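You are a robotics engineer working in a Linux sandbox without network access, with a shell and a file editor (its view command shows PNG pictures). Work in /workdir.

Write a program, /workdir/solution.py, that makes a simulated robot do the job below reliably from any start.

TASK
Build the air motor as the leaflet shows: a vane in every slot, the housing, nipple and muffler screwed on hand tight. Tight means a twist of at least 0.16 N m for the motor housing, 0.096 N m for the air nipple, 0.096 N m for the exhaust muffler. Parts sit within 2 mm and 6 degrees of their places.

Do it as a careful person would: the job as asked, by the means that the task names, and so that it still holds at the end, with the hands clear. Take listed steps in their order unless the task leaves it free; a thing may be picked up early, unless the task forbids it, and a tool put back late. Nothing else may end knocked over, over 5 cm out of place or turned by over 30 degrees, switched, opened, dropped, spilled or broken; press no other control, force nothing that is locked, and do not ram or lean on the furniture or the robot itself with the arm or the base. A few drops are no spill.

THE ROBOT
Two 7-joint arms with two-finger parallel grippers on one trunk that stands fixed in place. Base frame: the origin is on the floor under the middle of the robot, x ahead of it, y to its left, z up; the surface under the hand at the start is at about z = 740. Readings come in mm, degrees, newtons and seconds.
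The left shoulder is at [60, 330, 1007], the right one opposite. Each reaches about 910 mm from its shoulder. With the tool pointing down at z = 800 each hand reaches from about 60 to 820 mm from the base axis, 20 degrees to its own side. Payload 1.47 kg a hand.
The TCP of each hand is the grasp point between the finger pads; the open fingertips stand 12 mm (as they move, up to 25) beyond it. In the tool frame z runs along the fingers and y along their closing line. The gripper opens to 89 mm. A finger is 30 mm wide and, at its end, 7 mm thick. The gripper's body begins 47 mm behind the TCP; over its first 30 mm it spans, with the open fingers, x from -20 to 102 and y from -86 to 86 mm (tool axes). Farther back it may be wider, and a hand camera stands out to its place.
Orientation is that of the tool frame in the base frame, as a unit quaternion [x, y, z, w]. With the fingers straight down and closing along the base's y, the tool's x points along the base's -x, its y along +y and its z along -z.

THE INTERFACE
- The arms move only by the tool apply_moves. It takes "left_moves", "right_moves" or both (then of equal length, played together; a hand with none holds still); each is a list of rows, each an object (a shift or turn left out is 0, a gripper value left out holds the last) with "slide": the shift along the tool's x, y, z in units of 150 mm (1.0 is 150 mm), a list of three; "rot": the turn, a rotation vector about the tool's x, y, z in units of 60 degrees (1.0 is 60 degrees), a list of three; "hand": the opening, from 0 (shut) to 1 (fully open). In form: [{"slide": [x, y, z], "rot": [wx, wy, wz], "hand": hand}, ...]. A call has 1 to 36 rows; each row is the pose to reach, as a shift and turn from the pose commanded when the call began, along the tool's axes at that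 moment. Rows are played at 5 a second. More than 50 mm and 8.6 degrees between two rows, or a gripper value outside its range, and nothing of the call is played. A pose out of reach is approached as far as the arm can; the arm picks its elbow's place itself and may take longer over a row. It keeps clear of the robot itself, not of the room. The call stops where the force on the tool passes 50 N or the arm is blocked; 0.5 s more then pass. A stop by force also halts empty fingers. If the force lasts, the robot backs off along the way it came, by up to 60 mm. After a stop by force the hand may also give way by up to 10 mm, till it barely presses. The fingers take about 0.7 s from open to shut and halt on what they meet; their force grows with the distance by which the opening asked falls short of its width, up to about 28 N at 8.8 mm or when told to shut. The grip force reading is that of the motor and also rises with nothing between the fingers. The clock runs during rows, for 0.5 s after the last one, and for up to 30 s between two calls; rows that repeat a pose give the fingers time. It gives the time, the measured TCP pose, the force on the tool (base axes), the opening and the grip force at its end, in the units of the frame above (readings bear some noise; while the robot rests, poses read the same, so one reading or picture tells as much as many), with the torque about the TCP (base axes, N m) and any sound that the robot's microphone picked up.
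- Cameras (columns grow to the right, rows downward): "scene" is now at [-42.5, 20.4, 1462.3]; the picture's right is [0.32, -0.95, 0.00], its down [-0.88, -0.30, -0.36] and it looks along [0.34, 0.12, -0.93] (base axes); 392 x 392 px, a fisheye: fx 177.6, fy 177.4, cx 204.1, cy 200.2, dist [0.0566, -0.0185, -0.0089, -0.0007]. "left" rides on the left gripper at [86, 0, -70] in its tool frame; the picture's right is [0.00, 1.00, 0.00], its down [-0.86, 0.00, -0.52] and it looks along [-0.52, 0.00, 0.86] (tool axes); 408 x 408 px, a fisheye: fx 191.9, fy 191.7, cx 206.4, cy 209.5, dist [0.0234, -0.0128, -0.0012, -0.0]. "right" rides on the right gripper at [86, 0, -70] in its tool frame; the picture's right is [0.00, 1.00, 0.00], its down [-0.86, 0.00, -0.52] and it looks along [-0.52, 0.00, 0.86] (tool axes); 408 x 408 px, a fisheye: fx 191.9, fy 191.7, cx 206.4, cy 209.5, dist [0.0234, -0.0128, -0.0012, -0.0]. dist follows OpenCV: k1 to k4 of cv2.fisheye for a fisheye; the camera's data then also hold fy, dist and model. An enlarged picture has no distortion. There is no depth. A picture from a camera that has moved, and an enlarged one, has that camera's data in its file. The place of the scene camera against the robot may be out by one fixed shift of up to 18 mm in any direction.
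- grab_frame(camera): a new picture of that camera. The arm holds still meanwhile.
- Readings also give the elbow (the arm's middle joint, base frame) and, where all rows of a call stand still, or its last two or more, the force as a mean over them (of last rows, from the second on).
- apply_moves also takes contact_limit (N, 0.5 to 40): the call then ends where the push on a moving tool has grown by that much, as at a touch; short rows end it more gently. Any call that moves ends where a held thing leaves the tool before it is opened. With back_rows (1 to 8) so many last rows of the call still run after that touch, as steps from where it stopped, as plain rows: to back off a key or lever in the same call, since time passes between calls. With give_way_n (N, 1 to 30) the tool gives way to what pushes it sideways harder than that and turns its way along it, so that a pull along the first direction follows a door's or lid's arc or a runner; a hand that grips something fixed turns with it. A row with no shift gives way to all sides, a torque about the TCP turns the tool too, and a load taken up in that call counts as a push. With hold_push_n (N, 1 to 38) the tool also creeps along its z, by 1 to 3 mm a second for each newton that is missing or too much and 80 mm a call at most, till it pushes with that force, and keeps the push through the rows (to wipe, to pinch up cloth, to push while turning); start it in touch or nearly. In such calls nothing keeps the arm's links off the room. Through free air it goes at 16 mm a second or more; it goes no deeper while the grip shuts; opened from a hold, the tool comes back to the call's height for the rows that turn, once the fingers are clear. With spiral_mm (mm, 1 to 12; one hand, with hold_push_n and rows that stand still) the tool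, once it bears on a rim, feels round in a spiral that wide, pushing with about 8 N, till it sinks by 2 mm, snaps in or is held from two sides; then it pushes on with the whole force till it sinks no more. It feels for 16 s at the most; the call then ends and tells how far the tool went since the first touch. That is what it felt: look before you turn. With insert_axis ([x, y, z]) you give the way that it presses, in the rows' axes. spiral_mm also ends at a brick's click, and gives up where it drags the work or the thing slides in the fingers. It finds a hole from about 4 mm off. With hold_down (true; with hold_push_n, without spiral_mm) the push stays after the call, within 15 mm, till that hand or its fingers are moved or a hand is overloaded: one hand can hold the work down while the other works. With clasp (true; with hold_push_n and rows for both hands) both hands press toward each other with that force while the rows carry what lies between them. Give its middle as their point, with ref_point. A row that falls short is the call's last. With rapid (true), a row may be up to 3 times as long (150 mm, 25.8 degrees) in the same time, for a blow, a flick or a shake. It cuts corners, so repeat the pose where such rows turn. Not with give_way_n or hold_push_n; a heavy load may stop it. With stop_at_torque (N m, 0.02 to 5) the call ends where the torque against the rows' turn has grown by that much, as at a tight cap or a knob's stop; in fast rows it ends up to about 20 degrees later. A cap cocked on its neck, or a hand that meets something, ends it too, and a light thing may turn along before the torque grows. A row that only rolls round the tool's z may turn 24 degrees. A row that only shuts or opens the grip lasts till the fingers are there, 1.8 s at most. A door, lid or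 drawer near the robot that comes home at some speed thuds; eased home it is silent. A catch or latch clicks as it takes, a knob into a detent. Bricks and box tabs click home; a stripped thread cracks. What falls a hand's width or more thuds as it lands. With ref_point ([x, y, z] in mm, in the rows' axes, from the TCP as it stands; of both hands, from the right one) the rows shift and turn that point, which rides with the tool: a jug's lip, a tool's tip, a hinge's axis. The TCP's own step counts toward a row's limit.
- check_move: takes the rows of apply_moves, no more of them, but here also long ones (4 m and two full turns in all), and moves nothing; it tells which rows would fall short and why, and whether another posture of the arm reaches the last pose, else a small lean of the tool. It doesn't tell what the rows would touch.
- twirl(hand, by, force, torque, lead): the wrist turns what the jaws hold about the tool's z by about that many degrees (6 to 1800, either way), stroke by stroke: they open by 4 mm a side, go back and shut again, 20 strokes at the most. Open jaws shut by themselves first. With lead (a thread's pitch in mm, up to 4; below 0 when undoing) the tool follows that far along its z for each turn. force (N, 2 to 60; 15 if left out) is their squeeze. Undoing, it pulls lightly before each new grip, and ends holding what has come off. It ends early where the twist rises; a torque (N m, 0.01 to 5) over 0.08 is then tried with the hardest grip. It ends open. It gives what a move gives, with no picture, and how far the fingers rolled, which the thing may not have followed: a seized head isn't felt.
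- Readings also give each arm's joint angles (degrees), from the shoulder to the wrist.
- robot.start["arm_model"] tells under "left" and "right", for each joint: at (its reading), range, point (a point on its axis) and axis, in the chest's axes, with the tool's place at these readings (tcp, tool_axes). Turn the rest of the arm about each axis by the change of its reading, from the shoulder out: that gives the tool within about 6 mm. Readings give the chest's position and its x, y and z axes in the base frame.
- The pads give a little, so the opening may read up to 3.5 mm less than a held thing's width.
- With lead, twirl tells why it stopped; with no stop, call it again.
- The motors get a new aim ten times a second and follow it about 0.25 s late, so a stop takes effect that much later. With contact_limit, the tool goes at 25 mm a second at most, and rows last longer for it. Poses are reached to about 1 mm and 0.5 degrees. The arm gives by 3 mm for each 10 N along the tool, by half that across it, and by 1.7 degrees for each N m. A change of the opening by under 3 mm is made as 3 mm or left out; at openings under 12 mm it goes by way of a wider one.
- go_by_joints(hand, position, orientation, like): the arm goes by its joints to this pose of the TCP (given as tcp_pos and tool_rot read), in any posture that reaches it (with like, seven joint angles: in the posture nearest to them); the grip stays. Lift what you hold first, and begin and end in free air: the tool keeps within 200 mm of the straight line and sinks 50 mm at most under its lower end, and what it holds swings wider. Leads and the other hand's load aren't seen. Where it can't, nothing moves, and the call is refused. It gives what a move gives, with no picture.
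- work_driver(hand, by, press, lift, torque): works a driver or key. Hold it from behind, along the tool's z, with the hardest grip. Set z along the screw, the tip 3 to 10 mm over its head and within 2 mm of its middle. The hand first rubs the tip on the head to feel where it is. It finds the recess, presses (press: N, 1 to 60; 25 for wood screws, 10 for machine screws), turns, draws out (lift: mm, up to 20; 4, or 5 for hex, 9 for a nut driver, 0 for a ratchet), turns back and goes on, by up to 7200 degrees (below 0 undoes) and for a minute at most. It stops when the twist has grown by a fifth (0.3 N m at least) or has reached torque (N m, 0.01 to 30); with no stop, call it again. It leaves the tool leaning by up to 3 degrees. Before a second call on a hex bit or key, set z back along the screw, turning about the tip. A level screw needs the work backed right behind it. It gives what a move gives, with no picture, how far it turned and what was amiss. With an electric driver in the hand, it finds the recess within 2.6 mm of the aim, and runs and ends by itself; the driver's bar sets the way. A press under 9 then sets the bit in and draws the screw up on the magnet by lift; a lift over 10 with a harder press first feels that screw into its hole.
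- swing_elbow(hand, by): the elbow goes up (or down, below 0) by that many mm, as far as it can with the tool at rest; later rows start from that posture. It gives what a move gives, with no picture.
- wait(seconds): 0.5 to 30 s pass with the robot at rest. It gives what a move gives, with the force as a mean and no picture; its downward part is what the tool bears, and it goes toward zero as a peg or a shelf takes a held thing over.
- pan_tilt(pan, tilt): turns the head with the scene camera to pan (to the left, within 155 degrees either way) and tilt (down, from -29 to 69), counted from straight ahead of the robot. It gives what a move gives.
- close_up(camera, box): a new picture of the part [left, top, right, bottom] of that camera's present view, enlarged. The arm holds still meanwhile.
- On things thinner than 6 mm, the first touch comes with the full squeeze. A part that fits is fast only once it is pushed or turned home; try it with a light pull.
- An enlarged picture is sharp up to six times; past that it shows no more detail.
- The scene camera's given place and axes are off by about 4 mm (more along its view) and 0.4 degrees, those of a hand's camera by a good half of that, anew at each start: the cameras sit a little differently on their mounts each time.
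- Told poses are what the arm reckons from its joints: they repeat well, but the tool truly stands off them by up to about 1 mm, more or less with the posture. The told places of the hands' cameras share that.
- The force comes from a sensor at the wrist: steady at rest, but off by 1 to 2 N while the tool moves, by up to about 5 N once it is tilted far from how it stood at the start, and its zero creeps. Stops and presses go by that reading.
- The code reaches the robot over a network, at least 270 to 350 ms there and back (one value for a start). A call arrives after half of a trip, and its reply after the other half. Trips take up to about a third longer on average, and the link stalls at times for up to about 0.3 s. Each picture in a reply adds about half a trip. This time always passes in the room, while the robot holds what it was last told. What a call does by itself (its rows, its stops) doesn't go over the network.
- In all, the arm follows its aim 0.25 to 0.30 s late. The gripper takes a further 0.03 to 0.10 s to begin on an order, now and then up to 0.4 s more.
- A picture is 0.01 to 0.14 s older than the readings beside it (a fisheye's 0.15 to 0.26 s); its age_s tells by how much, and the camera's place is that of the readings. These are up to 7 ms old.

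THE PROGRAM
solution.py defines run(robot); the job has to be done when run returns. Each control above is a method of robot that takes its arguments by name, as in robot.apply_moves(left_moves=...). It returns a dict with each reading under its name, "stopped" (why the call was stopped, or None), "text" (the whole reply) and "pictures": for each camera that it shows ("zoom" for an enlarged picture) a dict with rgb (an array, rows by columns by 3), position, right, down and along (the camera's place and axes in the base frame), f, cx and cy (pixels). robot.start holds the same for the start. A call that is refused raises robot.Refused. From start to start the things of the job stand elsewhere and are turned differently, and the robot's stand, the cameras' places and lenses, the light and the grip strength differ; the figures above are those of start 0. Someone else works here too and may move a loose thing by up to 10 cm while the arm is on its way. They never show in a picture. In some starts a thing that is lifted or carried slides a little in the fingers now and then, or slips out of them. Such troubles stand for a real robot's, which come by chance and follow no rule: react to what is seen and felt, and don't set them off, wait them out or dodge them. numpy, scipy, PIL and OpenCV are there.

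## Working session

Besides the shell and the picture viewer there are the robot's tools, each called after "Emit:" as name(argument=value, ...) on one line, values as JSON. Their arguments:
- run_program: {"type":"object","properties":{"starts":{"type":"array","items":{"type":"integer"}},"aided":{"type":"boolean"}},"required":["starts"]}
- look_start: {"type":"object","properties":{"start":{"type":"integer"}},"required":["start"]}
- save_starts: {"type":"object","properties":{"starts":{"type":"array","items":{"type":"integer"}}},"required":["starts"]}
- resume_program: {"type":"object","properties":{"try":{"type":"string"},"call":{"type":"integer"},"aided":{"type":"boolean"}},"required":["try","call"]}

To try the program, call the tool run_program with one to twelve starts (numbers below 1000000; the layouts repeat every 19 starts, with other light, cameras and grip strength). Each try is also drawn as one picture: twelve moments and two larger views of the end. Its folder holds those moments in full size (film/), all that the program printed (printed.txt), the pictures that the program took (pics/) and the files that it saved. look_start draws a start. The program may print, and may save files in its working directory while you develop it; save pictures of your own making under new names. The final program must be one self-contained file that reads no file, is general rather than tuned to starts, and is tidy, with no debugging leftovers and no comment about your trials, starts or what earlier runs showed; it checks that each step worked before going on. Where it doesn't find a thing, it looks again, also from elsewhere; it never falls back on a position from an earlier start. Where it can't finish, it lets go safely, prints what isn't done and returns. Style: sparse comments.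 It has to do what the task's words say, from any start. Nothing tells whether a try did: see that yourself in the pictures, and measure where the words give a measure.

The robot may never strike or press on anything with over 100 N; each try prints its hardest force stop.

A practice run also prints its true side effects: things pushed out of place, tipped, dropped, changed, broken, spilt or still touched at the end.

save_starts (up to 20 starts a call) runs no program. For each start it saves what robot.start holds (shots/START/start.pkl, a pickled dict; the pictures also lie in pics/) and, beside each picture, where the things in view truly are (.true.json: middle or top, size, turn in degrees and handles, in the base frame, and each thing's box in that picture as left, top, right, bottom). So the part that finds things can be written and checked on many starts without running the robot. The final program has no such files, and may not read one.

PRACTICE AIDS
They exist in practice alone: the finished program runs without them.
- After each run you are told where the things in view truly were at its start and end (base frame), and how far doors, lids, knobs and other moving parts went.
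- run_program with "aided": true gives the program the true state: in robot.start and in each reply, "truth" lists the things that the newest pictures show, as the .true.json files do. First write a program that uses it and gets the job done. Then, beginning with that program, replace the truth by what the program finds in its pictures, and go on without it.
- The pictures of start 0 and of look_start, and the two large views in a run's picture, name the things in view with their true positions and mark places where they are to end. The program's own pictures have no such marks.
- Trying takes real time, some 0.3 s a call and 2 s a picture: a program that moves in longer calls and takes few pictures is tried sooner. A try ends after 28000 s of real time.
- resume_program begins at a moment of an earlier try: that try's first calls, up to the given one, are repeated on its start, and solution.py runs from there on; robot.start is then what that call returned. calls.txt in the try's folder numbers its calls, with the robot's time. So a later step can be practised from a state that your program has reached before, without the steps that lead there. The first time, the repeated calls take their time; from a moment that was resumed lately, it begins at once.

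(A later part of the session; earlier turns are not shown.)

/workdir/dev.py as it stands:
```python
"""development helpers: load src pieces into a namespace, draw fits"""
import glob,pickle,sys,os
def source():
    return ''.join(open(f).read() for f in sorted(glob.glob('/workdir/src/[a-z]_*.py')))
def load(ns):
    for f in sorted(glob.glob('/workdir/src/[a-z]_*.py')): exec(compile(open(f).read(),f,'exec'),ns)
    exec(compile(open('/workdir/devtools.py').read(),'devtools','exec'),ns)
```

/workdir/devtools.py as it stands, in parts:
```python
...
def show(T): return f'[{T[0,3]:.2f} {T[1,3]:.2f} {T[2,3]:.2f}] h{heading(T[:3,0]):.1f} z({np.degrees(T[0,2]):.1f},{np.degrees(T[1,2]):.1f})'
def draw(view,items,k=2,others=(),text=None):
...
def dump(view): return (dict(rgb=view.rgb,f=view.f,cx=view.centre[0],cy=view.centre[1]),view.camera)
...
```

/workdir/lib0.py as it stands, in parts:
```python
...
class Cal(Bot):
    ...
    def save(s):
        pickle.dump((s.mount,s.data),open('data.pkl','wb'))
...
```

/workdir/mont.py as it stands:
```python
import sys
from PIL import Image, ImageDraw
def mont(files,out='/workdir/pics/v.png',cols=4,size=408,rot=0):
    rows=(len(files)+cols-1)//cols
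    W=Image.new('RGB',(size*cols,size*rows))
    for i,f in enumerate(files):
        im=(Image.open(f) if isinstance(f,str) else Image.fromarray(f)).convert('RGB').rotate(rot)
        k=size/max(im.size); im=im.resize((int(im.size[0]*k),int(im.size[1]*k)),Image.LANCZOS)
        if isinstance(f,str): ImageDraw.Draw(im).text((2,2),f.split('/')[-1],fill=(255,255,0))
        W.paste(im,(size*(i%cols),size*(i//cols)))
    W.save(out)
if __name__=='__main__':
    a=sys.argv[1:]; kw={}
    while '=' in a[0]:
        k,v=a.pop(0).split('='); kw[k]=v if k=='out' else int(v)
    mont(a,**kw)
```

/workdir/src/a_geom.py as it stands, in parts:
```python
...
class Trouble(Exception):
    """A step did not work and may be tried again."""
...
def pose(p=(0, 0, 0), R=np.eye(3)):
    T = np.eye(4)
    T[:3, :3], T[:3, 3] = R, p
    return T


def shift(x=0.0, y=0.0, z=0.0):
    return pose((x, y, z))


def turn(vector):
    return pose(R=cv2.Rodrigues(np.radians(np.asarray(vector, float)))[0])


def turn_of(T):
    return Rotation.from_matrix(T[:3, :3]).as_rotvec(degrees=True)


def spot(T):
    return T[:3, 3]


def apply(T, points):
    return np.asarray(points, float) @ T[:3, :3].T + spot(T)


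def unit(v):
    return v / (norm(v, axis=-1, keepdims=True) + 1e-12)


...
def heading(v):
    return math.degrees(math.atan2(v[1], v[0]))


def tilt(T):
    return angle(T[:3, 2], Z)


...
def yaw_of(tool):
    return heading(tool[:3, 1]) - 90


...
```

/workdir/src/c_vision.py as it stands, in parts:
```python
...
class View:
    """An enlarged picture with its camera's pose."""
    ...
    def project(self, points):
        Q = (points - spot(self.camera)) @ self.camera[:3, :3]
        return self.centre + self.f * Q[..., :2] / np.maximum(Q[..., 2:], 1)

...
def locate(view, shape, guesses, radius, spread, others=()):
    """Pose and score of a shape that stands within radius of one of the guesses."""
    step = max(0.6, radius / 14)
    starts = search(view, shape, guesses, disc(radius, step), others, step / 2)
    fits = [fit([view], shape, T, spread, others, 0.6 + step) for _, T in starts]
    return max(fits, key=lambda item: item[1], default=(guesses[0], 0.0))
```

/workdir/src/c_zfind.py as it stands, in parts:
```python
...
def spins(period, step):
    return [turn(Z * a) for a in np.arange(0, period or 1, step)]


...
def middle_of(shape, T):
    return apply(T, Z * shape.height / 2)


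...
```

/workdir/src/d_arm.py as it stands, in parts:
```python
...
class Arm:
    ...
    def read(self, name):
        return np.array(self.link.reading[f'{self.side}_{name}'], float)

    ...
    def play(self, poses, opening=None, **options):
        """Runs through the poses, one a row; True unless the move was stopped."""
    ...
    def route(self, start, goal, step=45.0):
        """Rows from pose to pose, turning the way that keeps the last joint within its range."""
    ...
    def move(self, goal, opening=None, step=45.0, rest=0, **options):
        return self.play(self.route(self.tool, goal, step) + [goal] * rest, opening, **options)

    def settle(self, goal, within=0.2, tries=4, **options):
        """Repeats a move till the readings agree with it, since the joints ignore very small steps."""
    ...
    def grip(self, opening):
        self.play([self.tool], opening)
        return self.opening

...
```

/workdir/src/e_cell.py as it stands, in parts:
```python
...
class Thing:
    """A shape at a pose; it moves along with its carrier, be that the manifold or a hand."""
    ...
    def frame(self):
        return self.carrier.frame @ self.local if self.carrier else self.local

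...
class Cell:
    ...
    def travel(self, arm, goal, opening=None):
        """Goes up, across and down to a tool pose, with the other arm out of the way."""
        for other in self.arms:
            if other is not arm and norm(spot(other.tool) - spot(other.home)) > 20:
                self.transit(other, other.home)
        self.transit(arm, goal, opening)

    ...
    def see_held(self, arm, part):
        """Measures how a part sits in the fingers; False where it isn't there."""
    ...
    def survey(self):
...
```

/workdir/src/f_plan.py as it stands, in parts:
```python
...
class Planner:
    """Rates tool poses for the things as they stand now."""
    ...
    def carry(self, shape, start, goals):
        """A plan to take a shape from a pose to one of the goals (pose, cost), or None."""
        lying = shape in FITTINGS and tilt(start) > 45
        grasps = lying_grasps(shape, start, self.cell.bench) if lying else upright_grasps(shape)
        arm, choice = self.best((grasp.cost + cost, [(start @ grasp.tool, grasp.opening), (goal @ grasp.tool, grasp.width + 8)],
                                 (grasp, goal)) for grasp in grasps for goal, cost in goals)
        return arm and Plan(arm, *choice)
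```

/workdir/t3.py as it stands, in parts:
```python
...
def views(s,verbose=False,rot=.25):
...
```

```bash
cd /workdir && cat > src/g_hands.py <<'EOF'


# ---------------------------------------------------------------- picking and placing

class Handling(Cell):
    def pick(self, part, plan):
        arm, grasp, before = plan.arm, plan.grasp, part.frame
        tool = before @ grasp.tool
        top = apply(before, [(0, 0, 0), (0, 0, part.shape.height)])[:, 2].max()
        rise = max(40, top + 25 - apply(tool, Z * tip(grasp.opening))[2])
        self.travel(arm, shift(z=rise) @ tool, grasp.opening)
        if not self.see(arm, part, 12, (3, 3, 0.6, 1, 1, 1) if part.shape is VANE else None):
            raise Trouble(f'the {part.shape.name} is not where it was')
        k = 0 if tilt(before) < 10 else 2
        spin = heading(part.frame[:3, k]) - heading(before[:3, k])
        tool = pose(part.middle) @ turn(Z * spin) @ pose(-middle_of(part.shape, before)) @ tool
        near = shift(z=rise - 15) @ tool
        arm.move(near, rest=1)
        arm.settle(near, 0.5)
        rows = arm.route(near, shift(z=5) @ tool, 5) + arm.route(shift(z=5) @ tool, tool, 1.7) + [tool]
        arm.play(rows, contact_limit=4)
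        note('down', arm, tool)
        if spot(arm.tool)[2] - spot(tool)[2] > 3:
            raise Trouble(f'the fingers came down on something by the {part.shape.name}')
        arm.settle(tool, 0.4, 2, contact_limit=4)
        width = arm.grip(0)
        note('grip', arm, tool, width)
        if not max(0.4, grasp.width - 5) < width < grasp.width + 2:
            raise Trouble(f'the fingers missed the {part.shape.name}')
        self.take(arm, part)
        arm.go(arm.route(arm.tool, shift(z=20) @ arm.tool, 5))

    def take(self, arm, part):
        """Notes that the fingers hold a part; they have pushed it to their middle and squared it up."""
        local = inv(arm.tool) @ part.frame
        middle = middle_of(part.shape, local)
        square = turn(np.degrees(np.cross(local[:3, 2], unit(local[:3, 2] * [1, 0, 1]))))
        part.put(arm.tool @ pose(middle * [1, 0, 1]) @ square @ pose(-middle) @ local, arm)

    def align(self, arm, part, base, place, within=0.25):
        """Brings the held part to a place on the base, going by what the camera sees of both."""
        for _ in range(3):
            if not self.see(arm, base, 6, (6, 6, 2, 0.3, 0.3, 8), spins(0, 1)):
                raise Trouble(f'the {base.shape.name} is not where it was')
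            goal = base.frame @ place @ inv(part.local)
            error = norm(spot(inv(base.frame @ place) @ part.frame)[:2])
            note('align', arm, goal, error)
            if error < within:
                return
            arm.settle(goal, within)
            if error < 1.0:
                return

    def lower(self, arm, part, base, place, heights, limit=4):
        """Lowers the held part along the base's z, slowly at the given heights; gives the height reached."""
        z, rows = spot(inv(base.frame) @ part.frame)[2], []
        while z > heights[-1]:
            z = max(heights[-1], z - np.clip(min(z - h for h in heights if z > h - 3) / 2, 1, 5))
            rows.append(base.frame @ shift(z=z) @ place @ inv(part.local))
        arm.play(rows + rows[-1:], contact_limit=limit)
        note('lower', arm, rows[-1], spot(inv(base.frame) @ part.frame))
        return spot(inv(base.frame) @ part.frame)[2]

    def release(self, arm, part, T, carrier=None, rise=45):
        arm.grip(max(arm.opening + 10, 13))
        part.put(T, carrier)
        arm.go(arm.route(arm.tool, shift(z=rise) @ arm.tool, 8) + [shift(z=rise) @ arm.tool] * 2)
EOF
cat > devrun.py <<'EOF'
"""logging, state saving and resuming for practice runs (exec'd into the program's namespace)"""
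import time,traceback
class Counting:
    def __init__(s,robot,n=0): s._r,s.n=robot,n; s.start=robot.start; s.Refused=robot.Refused
    def __getattr__(s,k):
        f=getattr(s._r,k)
        def g(**a): s.n+=1; return f(**a)
        return g
DEV={}
def log(*a): print(f"[{DEV['robot'].n} {DEV['cell'].link.reading['t']:.0f}s]",*a,flush=True)
def note(kind,*a):
    if kind in('see','held','confirm'):
        view,thing,T,score,others=a; n=DEV['robot'].n
        d=spot(T)-spot(thing.frame); r=turn_of(T@inv(thing.frame))
        if kind=='held': R=thing.carrier.tool[:3,:3]; d=(middle_of(thing.shape,T)-thing.middle)@R; r=r@R
        if kind=='see' and thing.carrier: d=spot(inv(thing.carrier.frame)@T)
        log(kind,thing.shape.name,f'{score:.2f}',show(T),'d',d,'r',r.round(1))
        Image.fromarray(draw(view,[(thing.shape,T)],2,others,f'{n} {kind} {thing.shape.name} {score:.2f}')).save(f'o{n:03d}.jpg',quality=88)
        DEV.setdefault('views',[]).append((n,kind,thing.shape.name,dump(view),thing.frame,T,[(s.name,S) for s,S in others],[(x.tool,x.opening) for x in DEV['cell'].arms]))
    elif kind in('down','grip','align','lower'):
        arm,goal=a[:2]; st=DEV['cell'].link.reading.get('stopped')
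        log(kind,'off',spot(arm.tool)-spot(goal),turn_of(arm.tool@inv(goal)).round(1),'F',arm.read('ft_force'),*[np.round(x,2) for x in a[2:]],st or '')
    else: log(kind,*a)
def shape_names(): return {id(v):k for k,v in globals().items() if isinstance(v,Shape)}
def save_state(cell,tag=''):
    N=shape_names(); n=DEV['robot'].n; objs=cell.things+cell.arms
    st=dict(n=n,bench=cell.bench,start=DEV['start'],things=[(N[id(t.shape)],t.local,objs.index(t.carrier) if t.carrier else None,{k:v for k,v in vars(t).items() if k not in('shape','local','carrier')}) for t in cell.things],mounts=[a.mount for a in cell.arms])
    pickle.dump(st,open(f'state{n}.pkl','wb')); log('STATE',tag)
def begin(robot,cls,resume=None):
    st=pickle.load(open('/workdir/runs/'+resume,'rb')) if resume else None
    R=Counting(robot,st['n'] if st else 0); now=robot.start
    if st: R.start=st['start']
    DEV.update(robot=R,start={k:v for k,v in R.start.items() if k!='truth'}); cell=DEV['cell']=cls(R)
    if st:
        cell.link.reading=now; cell.bench=st['bench']
        cell.things=[Thing(globals()[n],L) for n,L,_,_ in st['things']]; objs=cell.things+cell.arms
        for t,(_,_,c,extra) in zip(cell.things,st['things']): t.carrier=objs[c] if c is not None else None; vars(t).update(extra)
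        for a,m in zip(cell.arms,st['mounts']): a.mount=m; a.calibrated=True
    return cell
def finish(): pickle.dump(DEV.get('views',[]),open('views.pkl','wb'))
EOF
cat >> dev.py <<'EOF'
def load_run(ns):
    load(ns); exec(compile(open('/workdir/devrun.py').read(),'devrun','exec'),ns)
EOF
cat > solution.py <<'EOF'
import sys; sys.path.insert(0,'/workdir')
import dev; dev.load_run(globals())
def mount(c,part,level,goals,heights,first=None):
    M=c.the(MANIFOLD)
    plan=Planner(c,part).carry(part.shape,part.frame,[(M.frame@g,0) for g in goals]); arm=plan.arm
    log('plan',part.shape.name,arm.side,yaw_of(part.frame@plan.grasp.tool),yaw_of(plan.goal@plan.grasp.tool),plan.grasp.cost)
    c.pick(part,plan)
    place=turn(Z*heading((inv(M.frame)@plan.goal)[:3,0]))
    c.travel(arm,M.frame@shift(z=max(heights[0]+20,82))@place@inv(part.local))
    c.see_held(arm,part)
    c.align(arm,part,M,shift(z=max(heights[0]+20,82))@place,1)
    p1=(first if first is not None else np.eye(4))@place
    arm.move(M.frame@shift(z=heights[0]+5)@p1@inv(part.local),step=10,rest=2)
    c.align(arm,part,M,shift(z=heights[0]+5)@p1)
    if first is not None:
        c.lower(arm,part,M,p1,[heights[0],heights[0]-20]); heights=heights[1:]
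        c.align(arm,part,M,shift(z=spot(inv(M.frame)@part.frame)[2])@place)
    z=c.lower(arm,part,M,place,heights)
    save_state(c,'lowered')
    c.see_held(arm,part)
    c.release(arm,part,M.frame@shift(z=level)@place,M)
    c.see(arm,M); c.see(arm,part,2,(2,2,4,3,3,8))
    save_state(c,part.shape.name)
def run(robot):
    c=begin(robot,Handling)
    try:
        c.survey(); save_state(c,'survey')
        for t in c.things: log(t.shape.name,show(t.frame))
        mount(c,c.all(BEARING)[0],26,[shift(z=32)@S for S in spins(360,15)],[34,29.5])
        mount(c,c.the(LINER),34,[shift(z=34)],[74.8,33])
        mount(c,c.the(ROTOR),26.6,[shift(z=26.6)@turn(Z*30)@S for S in spins(360,60)],[62.4,34,25.6],shift(-1.5))
    except Exception: traceback.print_exc(file=sys.stdout)
    finish()
EOF
```

```text
(no output)
```

Emit:
run_program(starts=[8])

```text
start 8: the program ran to its end; ended at 213 s after 132 calls; force stops 0; side effects: none; picture: runs/010_start8/film.png
truly, at the start (base frame, mm): motor bearing middle [530.0, -183.0, 768.0], turned -90.0 degrees; motor bearing middle [530.0, -239.0, 768.0], turned -90.0 degrees; cylinder liner middle [400.0, 82.0, 758.0], turned 161.0 degrees; slotted rotor middle [463.0, -401.0, 780.0], turned -23.0 degrees; rotor vane middle [410.0, 365.0, 762.0], turned 0.0 degrees; rotor vane middle [410.0, 329.0, 762.0], turned 0.0 degrees; rotor vane middle [410.0, 293.0, 762.0], turned 0.0 degrees; rotor vane middle [410.0, 257.0, 762.0], turned 0.0 degrees; rotor vane middle [410.0, 221.0, 762.0], turned 0.0 degrees; rotor vane middle [410.0, 185.0, 762.0], turned 0.0 degrees; end plate middle [524.0, 392.0, 747.0], turned -101.0 degrees; motor housing middle [357.0, -31.0, 774.0], turned -127.0 degrees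; air nipple middle [358.0, -123.0, 748.0], turned -52.0 degrees; exhaust muffler middle [414.0, -228.0, 748.0], turned -55.0 degrees; motor manifold middle [520.0, 30.0, 777.0], turned -90.0 degrees; fuse leaflet middle [726.0, -190.0, 873.0], turned 90.0 degrees
truly, at the end (base frame, mm): motor bearing middle [520.0, 30.0, 770.0], turned -92.0 degrees; motor bearing middle [530.0, -239.0, 768.0], turned -90.0 degrees; cylinder liner middle [520.0, 30.0, 792.0], turned -90.0 degrees; slotted rotor middle [520.0, 30.0, 806.0], turned -30.0 degrees; rotor vane middle [410.0, 365.0, 762.0], turned 0.0 degrees; rotor vane middle [410.0, 329.0, 762.0], turned 0.0 degrees; rotor vane middle [410.0, 293.0, 762.0], turned 0.0 degrees; rotor vane middle [410.0, 257.0, 762.0], turned 0.0 degrees; rotor vane middle [410.0, 221.0, 762.0], turned 0.0 degrees; rotor vane middle [410.0, 185.0, 762.0], turned 0.0 degrees; end plate middle [524.0, 392.0, 747.0], turned -101.0 degrees; motor housing middle [357.0, -31.0, 774.0], turned -127.0 degrees; air nipple middle [358.0, -123.0, 748.0], turned -52.0 degrees; exhaust muffler middle [414.0, -228.0, 748.0], turned -55.0 degrees; motor manifold middle [520.0, 30.0, 777.0], turned -90.0 degrees; fuse leaflet middle [726.0, -190.0, 873.0], turned 90.0 degrees
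[88 142s] align off [ 0.08  0.38 -0.13] [ 0.2  0.1 -0.2] F [ 0.   0.  -2.5] 0.48 
[93 153s] lower off [-0.29  0.28  1.57] [ 0.3 -0.3 -0. ] F [ 0.6 -1.6 -0.5] [ 0.51  0.09 34.57] 
[93 153s] STATE lowered
[94 153s] held liner 0.75 [520.75 30.50 774.62] h89.9 z(-0.8,0.0) d [ 0.17  0.01 -0.12] r [0.1 0.6 0.2]
[97 157s] see manifold 0.92 [520.90 30.26 739.84] h90.0 z(-0.1,-0.1) d [ 0.22 -0.1  -0.09] r [-0. -0. -0.]
[98 157s] see liner 0.88 [521.02 30.03 774.89] h90.1 z(-0.1,0.1) d [-0.18 -0.17 35.05] r [-0.2 -0.   0.1]
[98 157s] STATE liner
[98 157s] plan rotor right -263.15574010767307 -269.9549512203137 0
[102 170s] see rotor 0.80 [463.81 -400.70 740.12] h6.9 z(-0.0,-0.0) d [0.03 2.93 0.03] r [ 0. -0.  0.]
[108 179s] down off [-0.39 -0.29 -0.62] [-0.3  0.1 -0.3] F [-0.1 -0.1 -0.2] 
[111 183s] grip off [-0.49  0.61  0.58] [ 0.  -0.3  0.3] F [-0.4  0.9 -0.1] 9.6 
[114 189s] held rotor 0.70 [521.68 29.82 822.62] h-0.2 z(-0.2,-0.5) d [-0.02 -0.01 -0.11] r [-0.1 -0.3  0.3]
[115 189s] see manifold 0.94 [520.85 30.48 740.07] h90.0 z(-0.1,-0.1) d [-0.05  0.22  0.23] r [ 0.   0.  -0.1]
[115 189s] align off [ 0.77 -1.04  0.16] [ 0.4 -0.1 -0.2] F [ 0.2 -0.1 -3.1] 1.08 
[118 193s] see manifold 0.93 [521.02 30.66 740.46] h90.0 z(-0.1,-0.1) d [0.17 0.18 0.4 ] r [0. 0. 0.]
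[118 193s] align off [-0.11 -0.31 -0.94] [-0.  -0.2 -0.2] F [ 0.   0.1 -3.4] 0.4 
[120 195s] see manifold 0.93 [520.61 30.63 740.23] h90.1 z(-0.1,-0.1) d [-0.41 -0.03 -0.24] r [0.  0.  0.1]
[120 195s] align off [-0.14 -0.1   0.1 ] [0.3 0.4 0.3] F [ 0.1 -0.1 -3.2] 0.79 
[123 202s] lower off [ 0.43  0.35 -0.2 ] [-0.   0.3 -0.3] F [-0.1  0.1 -3.2] [-1.2  -0.06 42.2 ] 
[124 202s] see manifold 0.95 [520.85 30.71 740.31] h89.9 z(-0.1,-0.1) d [0.24 0.08 0.08] r [ 0.   0.  -0.2]
[124 202s] align off [ 0.18 -1.21 -0.09] [-0.   0.3 -0.1] F [-0.1  0.1 -3.2] 1.29 
[126 204s] see manifold 0.95 [520.83 30.52 740.31] h90.0 z(-0.1,-0.1) d [-0.02 -0.19  0.  ] r [-0.   0.   0.1]
[126 204s] align off [-0.11  0.07  0.11] [-0.  -0.2 -0.1] F [ 0.1 -0.1 -3.1] 0.21 
[127 208s] lower off [ 0.17 -0.07  1.01] [-0.  -0.1  0.1] F [-0.4 -0.2  0.2] [-0.12 -0.27 26.61] 
[127 208s] STATE lowered
[128 208s] held rotor 0.67 [521.05 30.59 766.94] h-0.1 z(-0.1,-0.4) d [-0.03  0.   -0.01] r [-0.  -0.3  0.3]
[131 212s] see manifold 0.91 [520.87 30.55 740.35] h89.9 z(-0.1,-0.1) d [0.04 0.03 0.04] r [ 0.   0.  -0.1]
[132 212s] see rotor 0.87 [520.99 30.34 767.62] h-0.1 z(-0.2,-0.5) d [-0.15 -0.14 27.27] r [ 0.4 -0.1 -0. ]
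[132 212s] STATE rotor
```

```bash
cd /workdir && head -75 runs/010_start8/printed.txt | cut -c1-150; python3 mont.py cols=6 size=320 $(ls runs/010_start8/o*.jpg | head -30)
```

```text
[11 17s] confirm end plate 0.97 [524.44 392.46 740.01] h78.9 z(0.0,-0.0) d [0. 0. 0.] r [ 0. -0. -0.]
[12 17s] confirm rotor 0.24 [645.96 284.94 742.54] h-42.8 z(-22.5,-14.7) d [0. 0. 0.] r [ 0. -0. -0.]
[13 17s] confirm muffler 0.38 [510.84 398.51 750.08] h47.3 z(41.9,-38.8) d [0. 0. 0.] r [ 0. -0. -0.]
[14 17s] confirm nipple 0.28 [247.08 543.30 746.73] h130.1 z(45.2,34.9) d [0. 0. 0.] r [ 0.  0. -0.]
[15 17s] confirm nipple 0.30 [506.37 388.01 745.76] h88.0 z(56.6,-1.9) d [0. 0. 0.] r [-0. -0.  0.]
[16 17s] confirm nipple 0.12 [256.24 345.73 747.88] h178.9 z(1.2,57.3) d [0. 0. 0.] r [-0. -0.  0.]
[20 30s] confirm housing 0.84 [358.22 -30.71 740.04] h52.2 z(0.0,0.0) d [0. 0. 0.] r [-0.  0. -0.]
[21 30s] confirm liner 0.88 [400.92 82.11 740.71] h-18.2 z(0.0,-0.1) d [0. 0. 0.] r [-0.  0. -0.]
[22 30s] confirm muffler 0.34 [537.20 377.98 748.41] h-98.0 z(-56.7,7.9) d [0. 0. 0.] r [0. 0. 0.]
[23 30s] confirm muffler 0.42 [497.10 -104.16 748.70] h98.2 z(56.7,8.2) d [0. 0. 0.] r [ 0. -0. -0.]
[24 30s] confirm nipple 0.26 [249.46 302.22 747.44] h130.4 z(43.6,37.1) d [0. 0. 0.] r [-0. -0.  0.]
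[25 30s] confirm nipple 0.50 [376.54 -108.03 748.78] h-51.7 z(-44.9,-35.5) d [0. 0. 0.] r [ 0.  0. -0.]
[26 30s] confirm nipple 0.31 [537.35 376.72 748.39] h-118.5 z(-50.3,27.5) d [0. 0. 0.] r [-0. -0.  0.]
[33 47s] confirm rotor 0.75 [463.78 -403.63 740.08] h6.8 z(-0.0,-0.0) d [0. 0. 0.] r [ 0. -0.  0.]
[34 47s] confirm muffler 0.65 [432.25 -217.91 748.16] h-54.9 z(-46.9,-33.0) d [0. 0. 0.] r [ 0. -0. -0.]
[35 47s] confirm nipple 0.32 [432.09 -390.39 747.05] h76.2 z(55.1,-15.5) d [0. 0. 0.] r [-0.  0. -0.]
[36 47s] confirm nipple 0.23 [254.52 -487.29 748.57] h50.6 z(44.3,-36.4) d [0. 0. 0.] r [-0. -0. -0.]
[37 47s] confirm nipple 0.16 [628.38 -469.75 748.18] h12.0 z(11.9,-56.0) d [0. 0. 0.] r [ 0. -0. -0.]
[41 59s] confirm nipple 0.36 [376.25 -109.81 749.11] h-56.2 z(-47.7,-31.7) d [0. 0. 0.] r [-0.  0. -0.]
[42 59s] confirm nipple 0.24 [243.43 -274.31 747.80] h136.1 z(40.5,40.5) d [0. 0. 0.] r [-0.  0. -0.]
[43 59s] confirm nipple 0.20 [286.51 -368.88 747.37] h-105.4 z(-54.7,16.9) d [0. 0. 0.] r [-0. -0. -0.]
[47 67s] confirm nipple 0.40 [353.71 -129.24 747.13] h130.7 z(43.3,37.3) d [0. 0. 0.] r [-0.  0. -0.]
[48 67s] confirm nipple 0.31 [609.67 -214.98 748.69] h127.1 z(45.7,34.5) d [0. 0. 0.] r [-0.  0. -0.]
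[49 67s] confirm nipple 0.29 [433.24 -222.71 747.73] h-62.9 z(-51.0,-26.0) d [0. 0. 0.] r [ 0. -0.  0.]
[53 76s] confirm nipple 0.53 [375.67 -110.47 745.97] h-52.4 z(-45.2,-34.8) d [0. 0. 0.] r [-0.  0.  0.]
[53 76s] STATE survey
[53 76s] manifold [521.78 29.62 739.99] h90.0 z(-0.0,0.0)
[53 76s] stand [621.28 269.62 739.99] h5.5 z(0.0,0.0)
[53 76s] rack [411.03 275.18 739.74] h0.1 z(-0.0,0.0)
[53 76s] vane [411.17 185.18 743.65] h0.1 z(-0.0,0.0)
[53 76s] vane [411.12 221.18 743.65] h0.1 z(-0.0,0.0)
[53 76s] vane [411.06 257.18 743.65] h0.1 z(-0.0,0.0)
[53 76s] vane [411.00 293.18 743.64] h0.1 z(-0.0,0.0)
[53 76s] vane [410.94 329.18 743.64] h0.1 z(-0.0,0.0)
[53 76s] vane [410.89 365.18 743.64] h0.1 z(-0.0,0.0)
[53 76s] end plate [524.44 392.46 740.01] h78.9 z(0.0,-0.0)
[53 76s] housing [358.22 -30.71 740.04] h52.2 z(0.0,0.0)
[53 76s] liner [400.92 82.11 740.71] h-18.2 z(0.0,-0.1)
[53 76s] stand [626.78 -210.38 739.99] h0.5 z(0.0,0.0)
[53 76s] rack [530.23 -227.14 739.98] h0.1 z(-0.0,0.0)
[53 76s] bearing [530.18 -184.64 763.98] h0.1 z(-0.0,0.0)
[53 76s] bearing [530.25 -240.64 763.98] h0.1 z(-0.0,0.0)
[53 76s] rotor [463.78 -403.63 740.08] h6.8 z(-0.0,-0.0)
[53 76s] muffler [432.25 -217.91 748.16] h-54.9 z(-46.9,-33.0)
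[53 76s] nipple [375.67 -110.47 745.97] h-52.4 z(-45.2,-34.8)
[53 76s] plan bearing right -269.9313903120574 -269.99228491306985 0
[56 87s] see bearing 0.91 [530.75 -182.88 764.52] h0.8 z(0.0,-0.0) d [0.56 1.76 0.54] r [0.1 0.  0.8]
[58 91s] down off [-0.24 -0.62  0.07] [-0.2 -0.4 -0.2] F [ 0.   0.1 -0.1] 
[61 95s] grip off [ 0.06 -0.42  0.17] [ 0.2 -0.3 -0.2] F [ 0.1 -0.1 -0.3] 26.1 
[64 100s] held bearing 0.88 [521.01 29.86 820.80] h0.5 z(-0.0,-0.3) d [ 0.08 -0.02 -0.18] r [ 0.  -0.2  0. ]
[65 100s] see manifold 0.87 [520.69 30.38 739.70] h90.0 z(-0.0,-0.0) d [-1.09  0.76 -0.29] r [ 0. -0. -0.]
[65 100s] align off [ 0.35 -0.58 -0.9 ] [0.2 0.  0.5] F [ 0.  -0.2 -0.5] 0.58 
[67 103s] see manifold 0.83 [520.78 30.41 740.41] h90.0 z(-0.1,-0.1) d [0.09 0.03 0.71] r [ 0.1 -0.   0. ]
[67 103s] align off [-0.01  0.36 -0.21] [-0.3  0.1 -0.2] F [ 0.   0.  -0.6] 0.24 
[68 106s] lower off [-0.02 -0.06  1.29] [-0.2  0.  -0.3] F [-0.7 -0.5  2.1] [-0.15  0.04 30.79] 
[68 106s] STATE lowered
[69 106s] held bearing 0.85 [520.70 30.12 771.27] h-0.3 z(0.0,0.1) d [ 0.07  0.01 -0.07] r [-0.1  0.1 -0. ]
[72 111s] see manifold 0.84 [520.63 30.61 740.41] h89.9 z(-0.1,-0.2) d [-0.16  0.21  0.  ] r [ 0.  -0.  -0.1]
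[73 111s] see bearing 0.89 [520.53 30.74 766.51] h-0.1 z(-0.1,-0.8) d [ 0.2   0.07 26.1 ] r [ 0.6 -0.  -0. ]
[73 111s] STATE bearing
[73 111s] plan liner left 11.841294929139352 -240.06825255142428 0
[77 124s] see liner 0.92 [400.38 82.13 740.39] h-18.2 z(0.1,-0.1) d [-0.54  0.03 -0.32] r [-0.   0.1 -0. ]
[79 128s] down off [ 0.37  0.21 -0.05] [-0.4 -0.1 -0.5] F [ 0.2 -0.3 -0.1] 
[82 133s] grip off [-0.43 -0.39  0.15] [ 0.2 -0.   0.1] F [0.  0.1 0.5] 57.3 
[85 140s] held liner 0.77 [520.60 30.68 834.70] h89.9 z(-0.0,-0.3) d [-0.01  0.08 -0.01] r [ 0.4 -0.2  0.1]
[86 140s] see manifold 0.82 [520.65 30.50 739.74] h90.1 z(-0.1,-0.2) d [ 0.03 -0.11 -0.67] r [ 0.  -0.   0.2]
[86 140s] align off [0.14 0.36 0.15] [ 0.1  0.1 -0.2] F [ 0.3  0.1 -2.5] 0.45 
[88 142s] see manifold 0.89 [520.69 30.36 739.93] h90.1 z(-0.1,-0.1) d [ 0.03 -0.14  0.18] r [-0.  0. -0.]
[88 142s] align off [ 0.08  0.38 -0.13] [ 0.2  0.1 -0.2] F [ 0.   0.  -2.5] 0.48 
[93 153s] lower off [-0.29  0.28  1.57] [ 0.3 -0.3 -0. ] F [ 0.6 -1.6 -0.5] [ 0.51  0.09 34.57] 
[93 153s] STATE lowered
[94 153s] held liner 0.75 [520.75 30.50 774.62] h89.9 z(-0.8,0.0) d [ 0.17  0.01 -0.12] r [0.1 0.6 0.2]
[97 157s] see manifold 0.92 [520.90 30.26 739.84] h90.0 z(-0.1,-0.1) d [ 0.22 -0.1  -0.09] r [-0. -0. -0.]
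[98 157s] see liner 0.88 [521.02 30.03 774.89] h90.1 z(-0.1,0.1) d [-0.18 -0.17 35.05] r [-0.2 -0.   0.1]
[98 157s] STATE liner
```

View /workdir/pics/v.png

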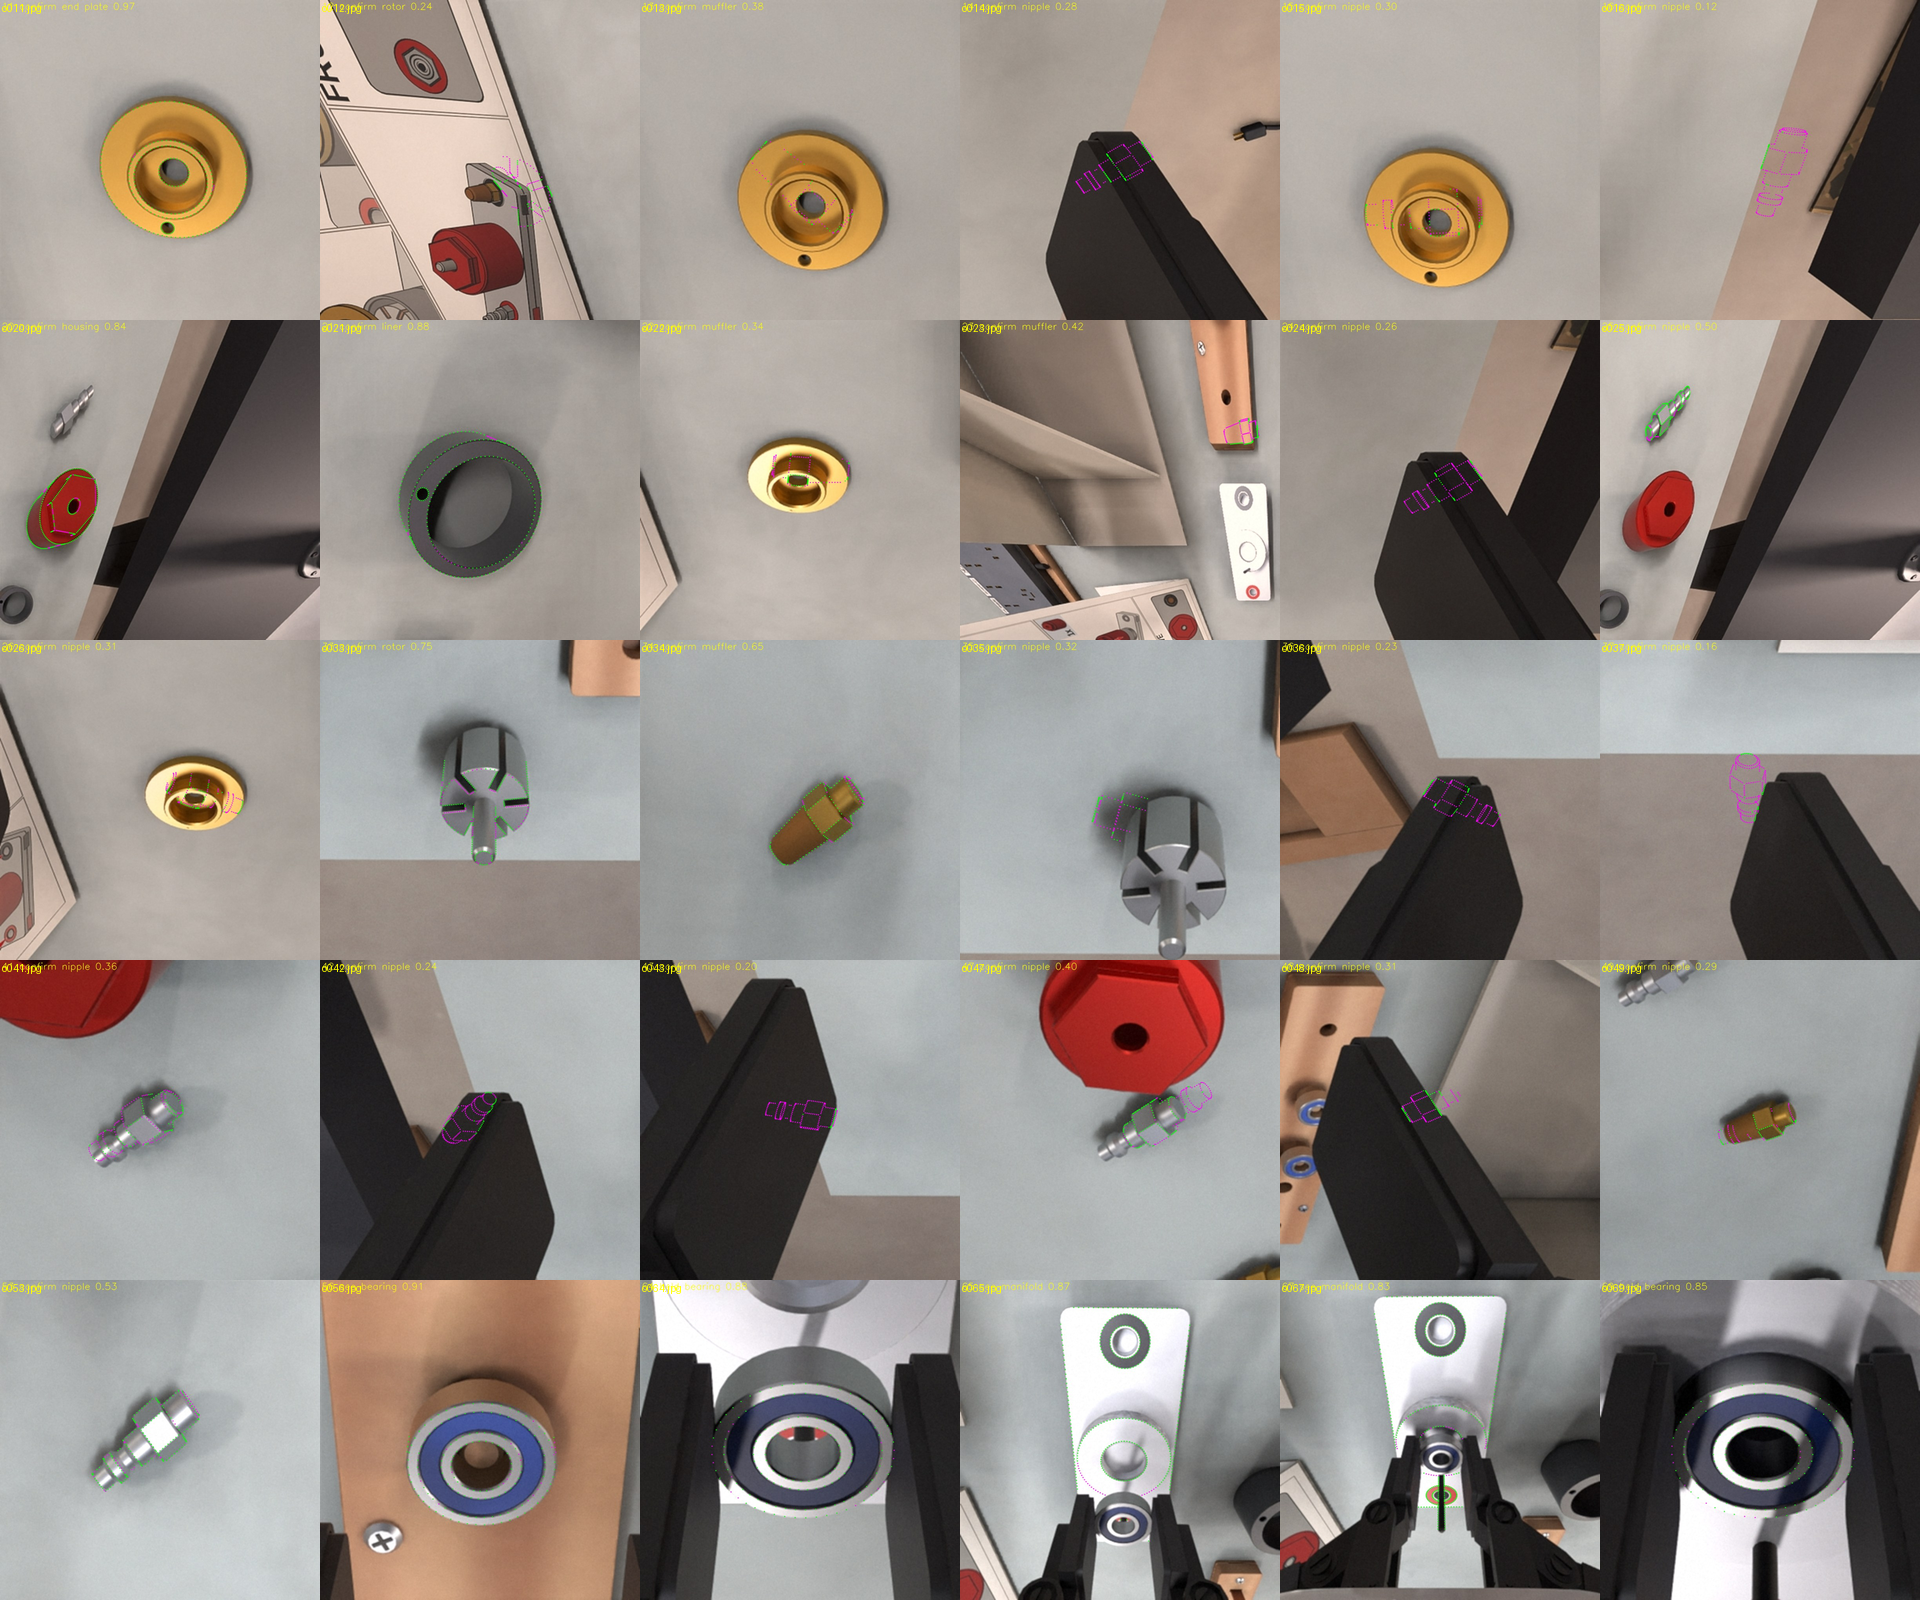

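```bash
cd /workdir && cat > t9.py <<'EOF'
import dev; dev.load(globals())
from mont import mont
V={v[0]:v for v in pickle.load(open('runs/010_start8/views.pkl','rb'))}
ims=[]
for n in (41,47,53):
    v=View(*V[n][3]); T0=shift(358.5,-123,748.5)@turn(Z*-52)@turn(X*90)@shift(z=-22.25)
    T,sc=locate(v,NIPPLE,[T0],5,(9,9,.7,2,2,8)); print(n,sc,show(T),middle_of(NIPPLE,T))
    c=v.project(middle_of(NIPPLE,T)).astype(int)
    for im in(cv2.resize(v.rgb,None,fx=4,fy=4,interpolation=cv2.INTER_CUBIC),draw(v,[(NIPPLE,T)],4)):
        ims.append(np.ascontiguousarray(im[4*c[1]-320:4*c[1]+320,4*c[0]-320:4*c[0]+320]))
mont(ims[::2]+ims[1::2],cols=3,size=560)
EOF
python3 t9.py
```

```text
41 0.5781730602895175 [376.02 -109.82 748.59] h-52.0 z(-45.1,-35.3) [ 358.5  -123.53  748.41]
47 0.5898629634828915 [375.73 -110.72 748.62] h-51.6 z(-44.9,-35.6) [ 358.29 -124.53  748.45]
53 0.5067382371463623 [375.82 -110.21 748.47] h-52.2 z(-45.3,-35.1) [ 358.25 -123.85  748.35]
```

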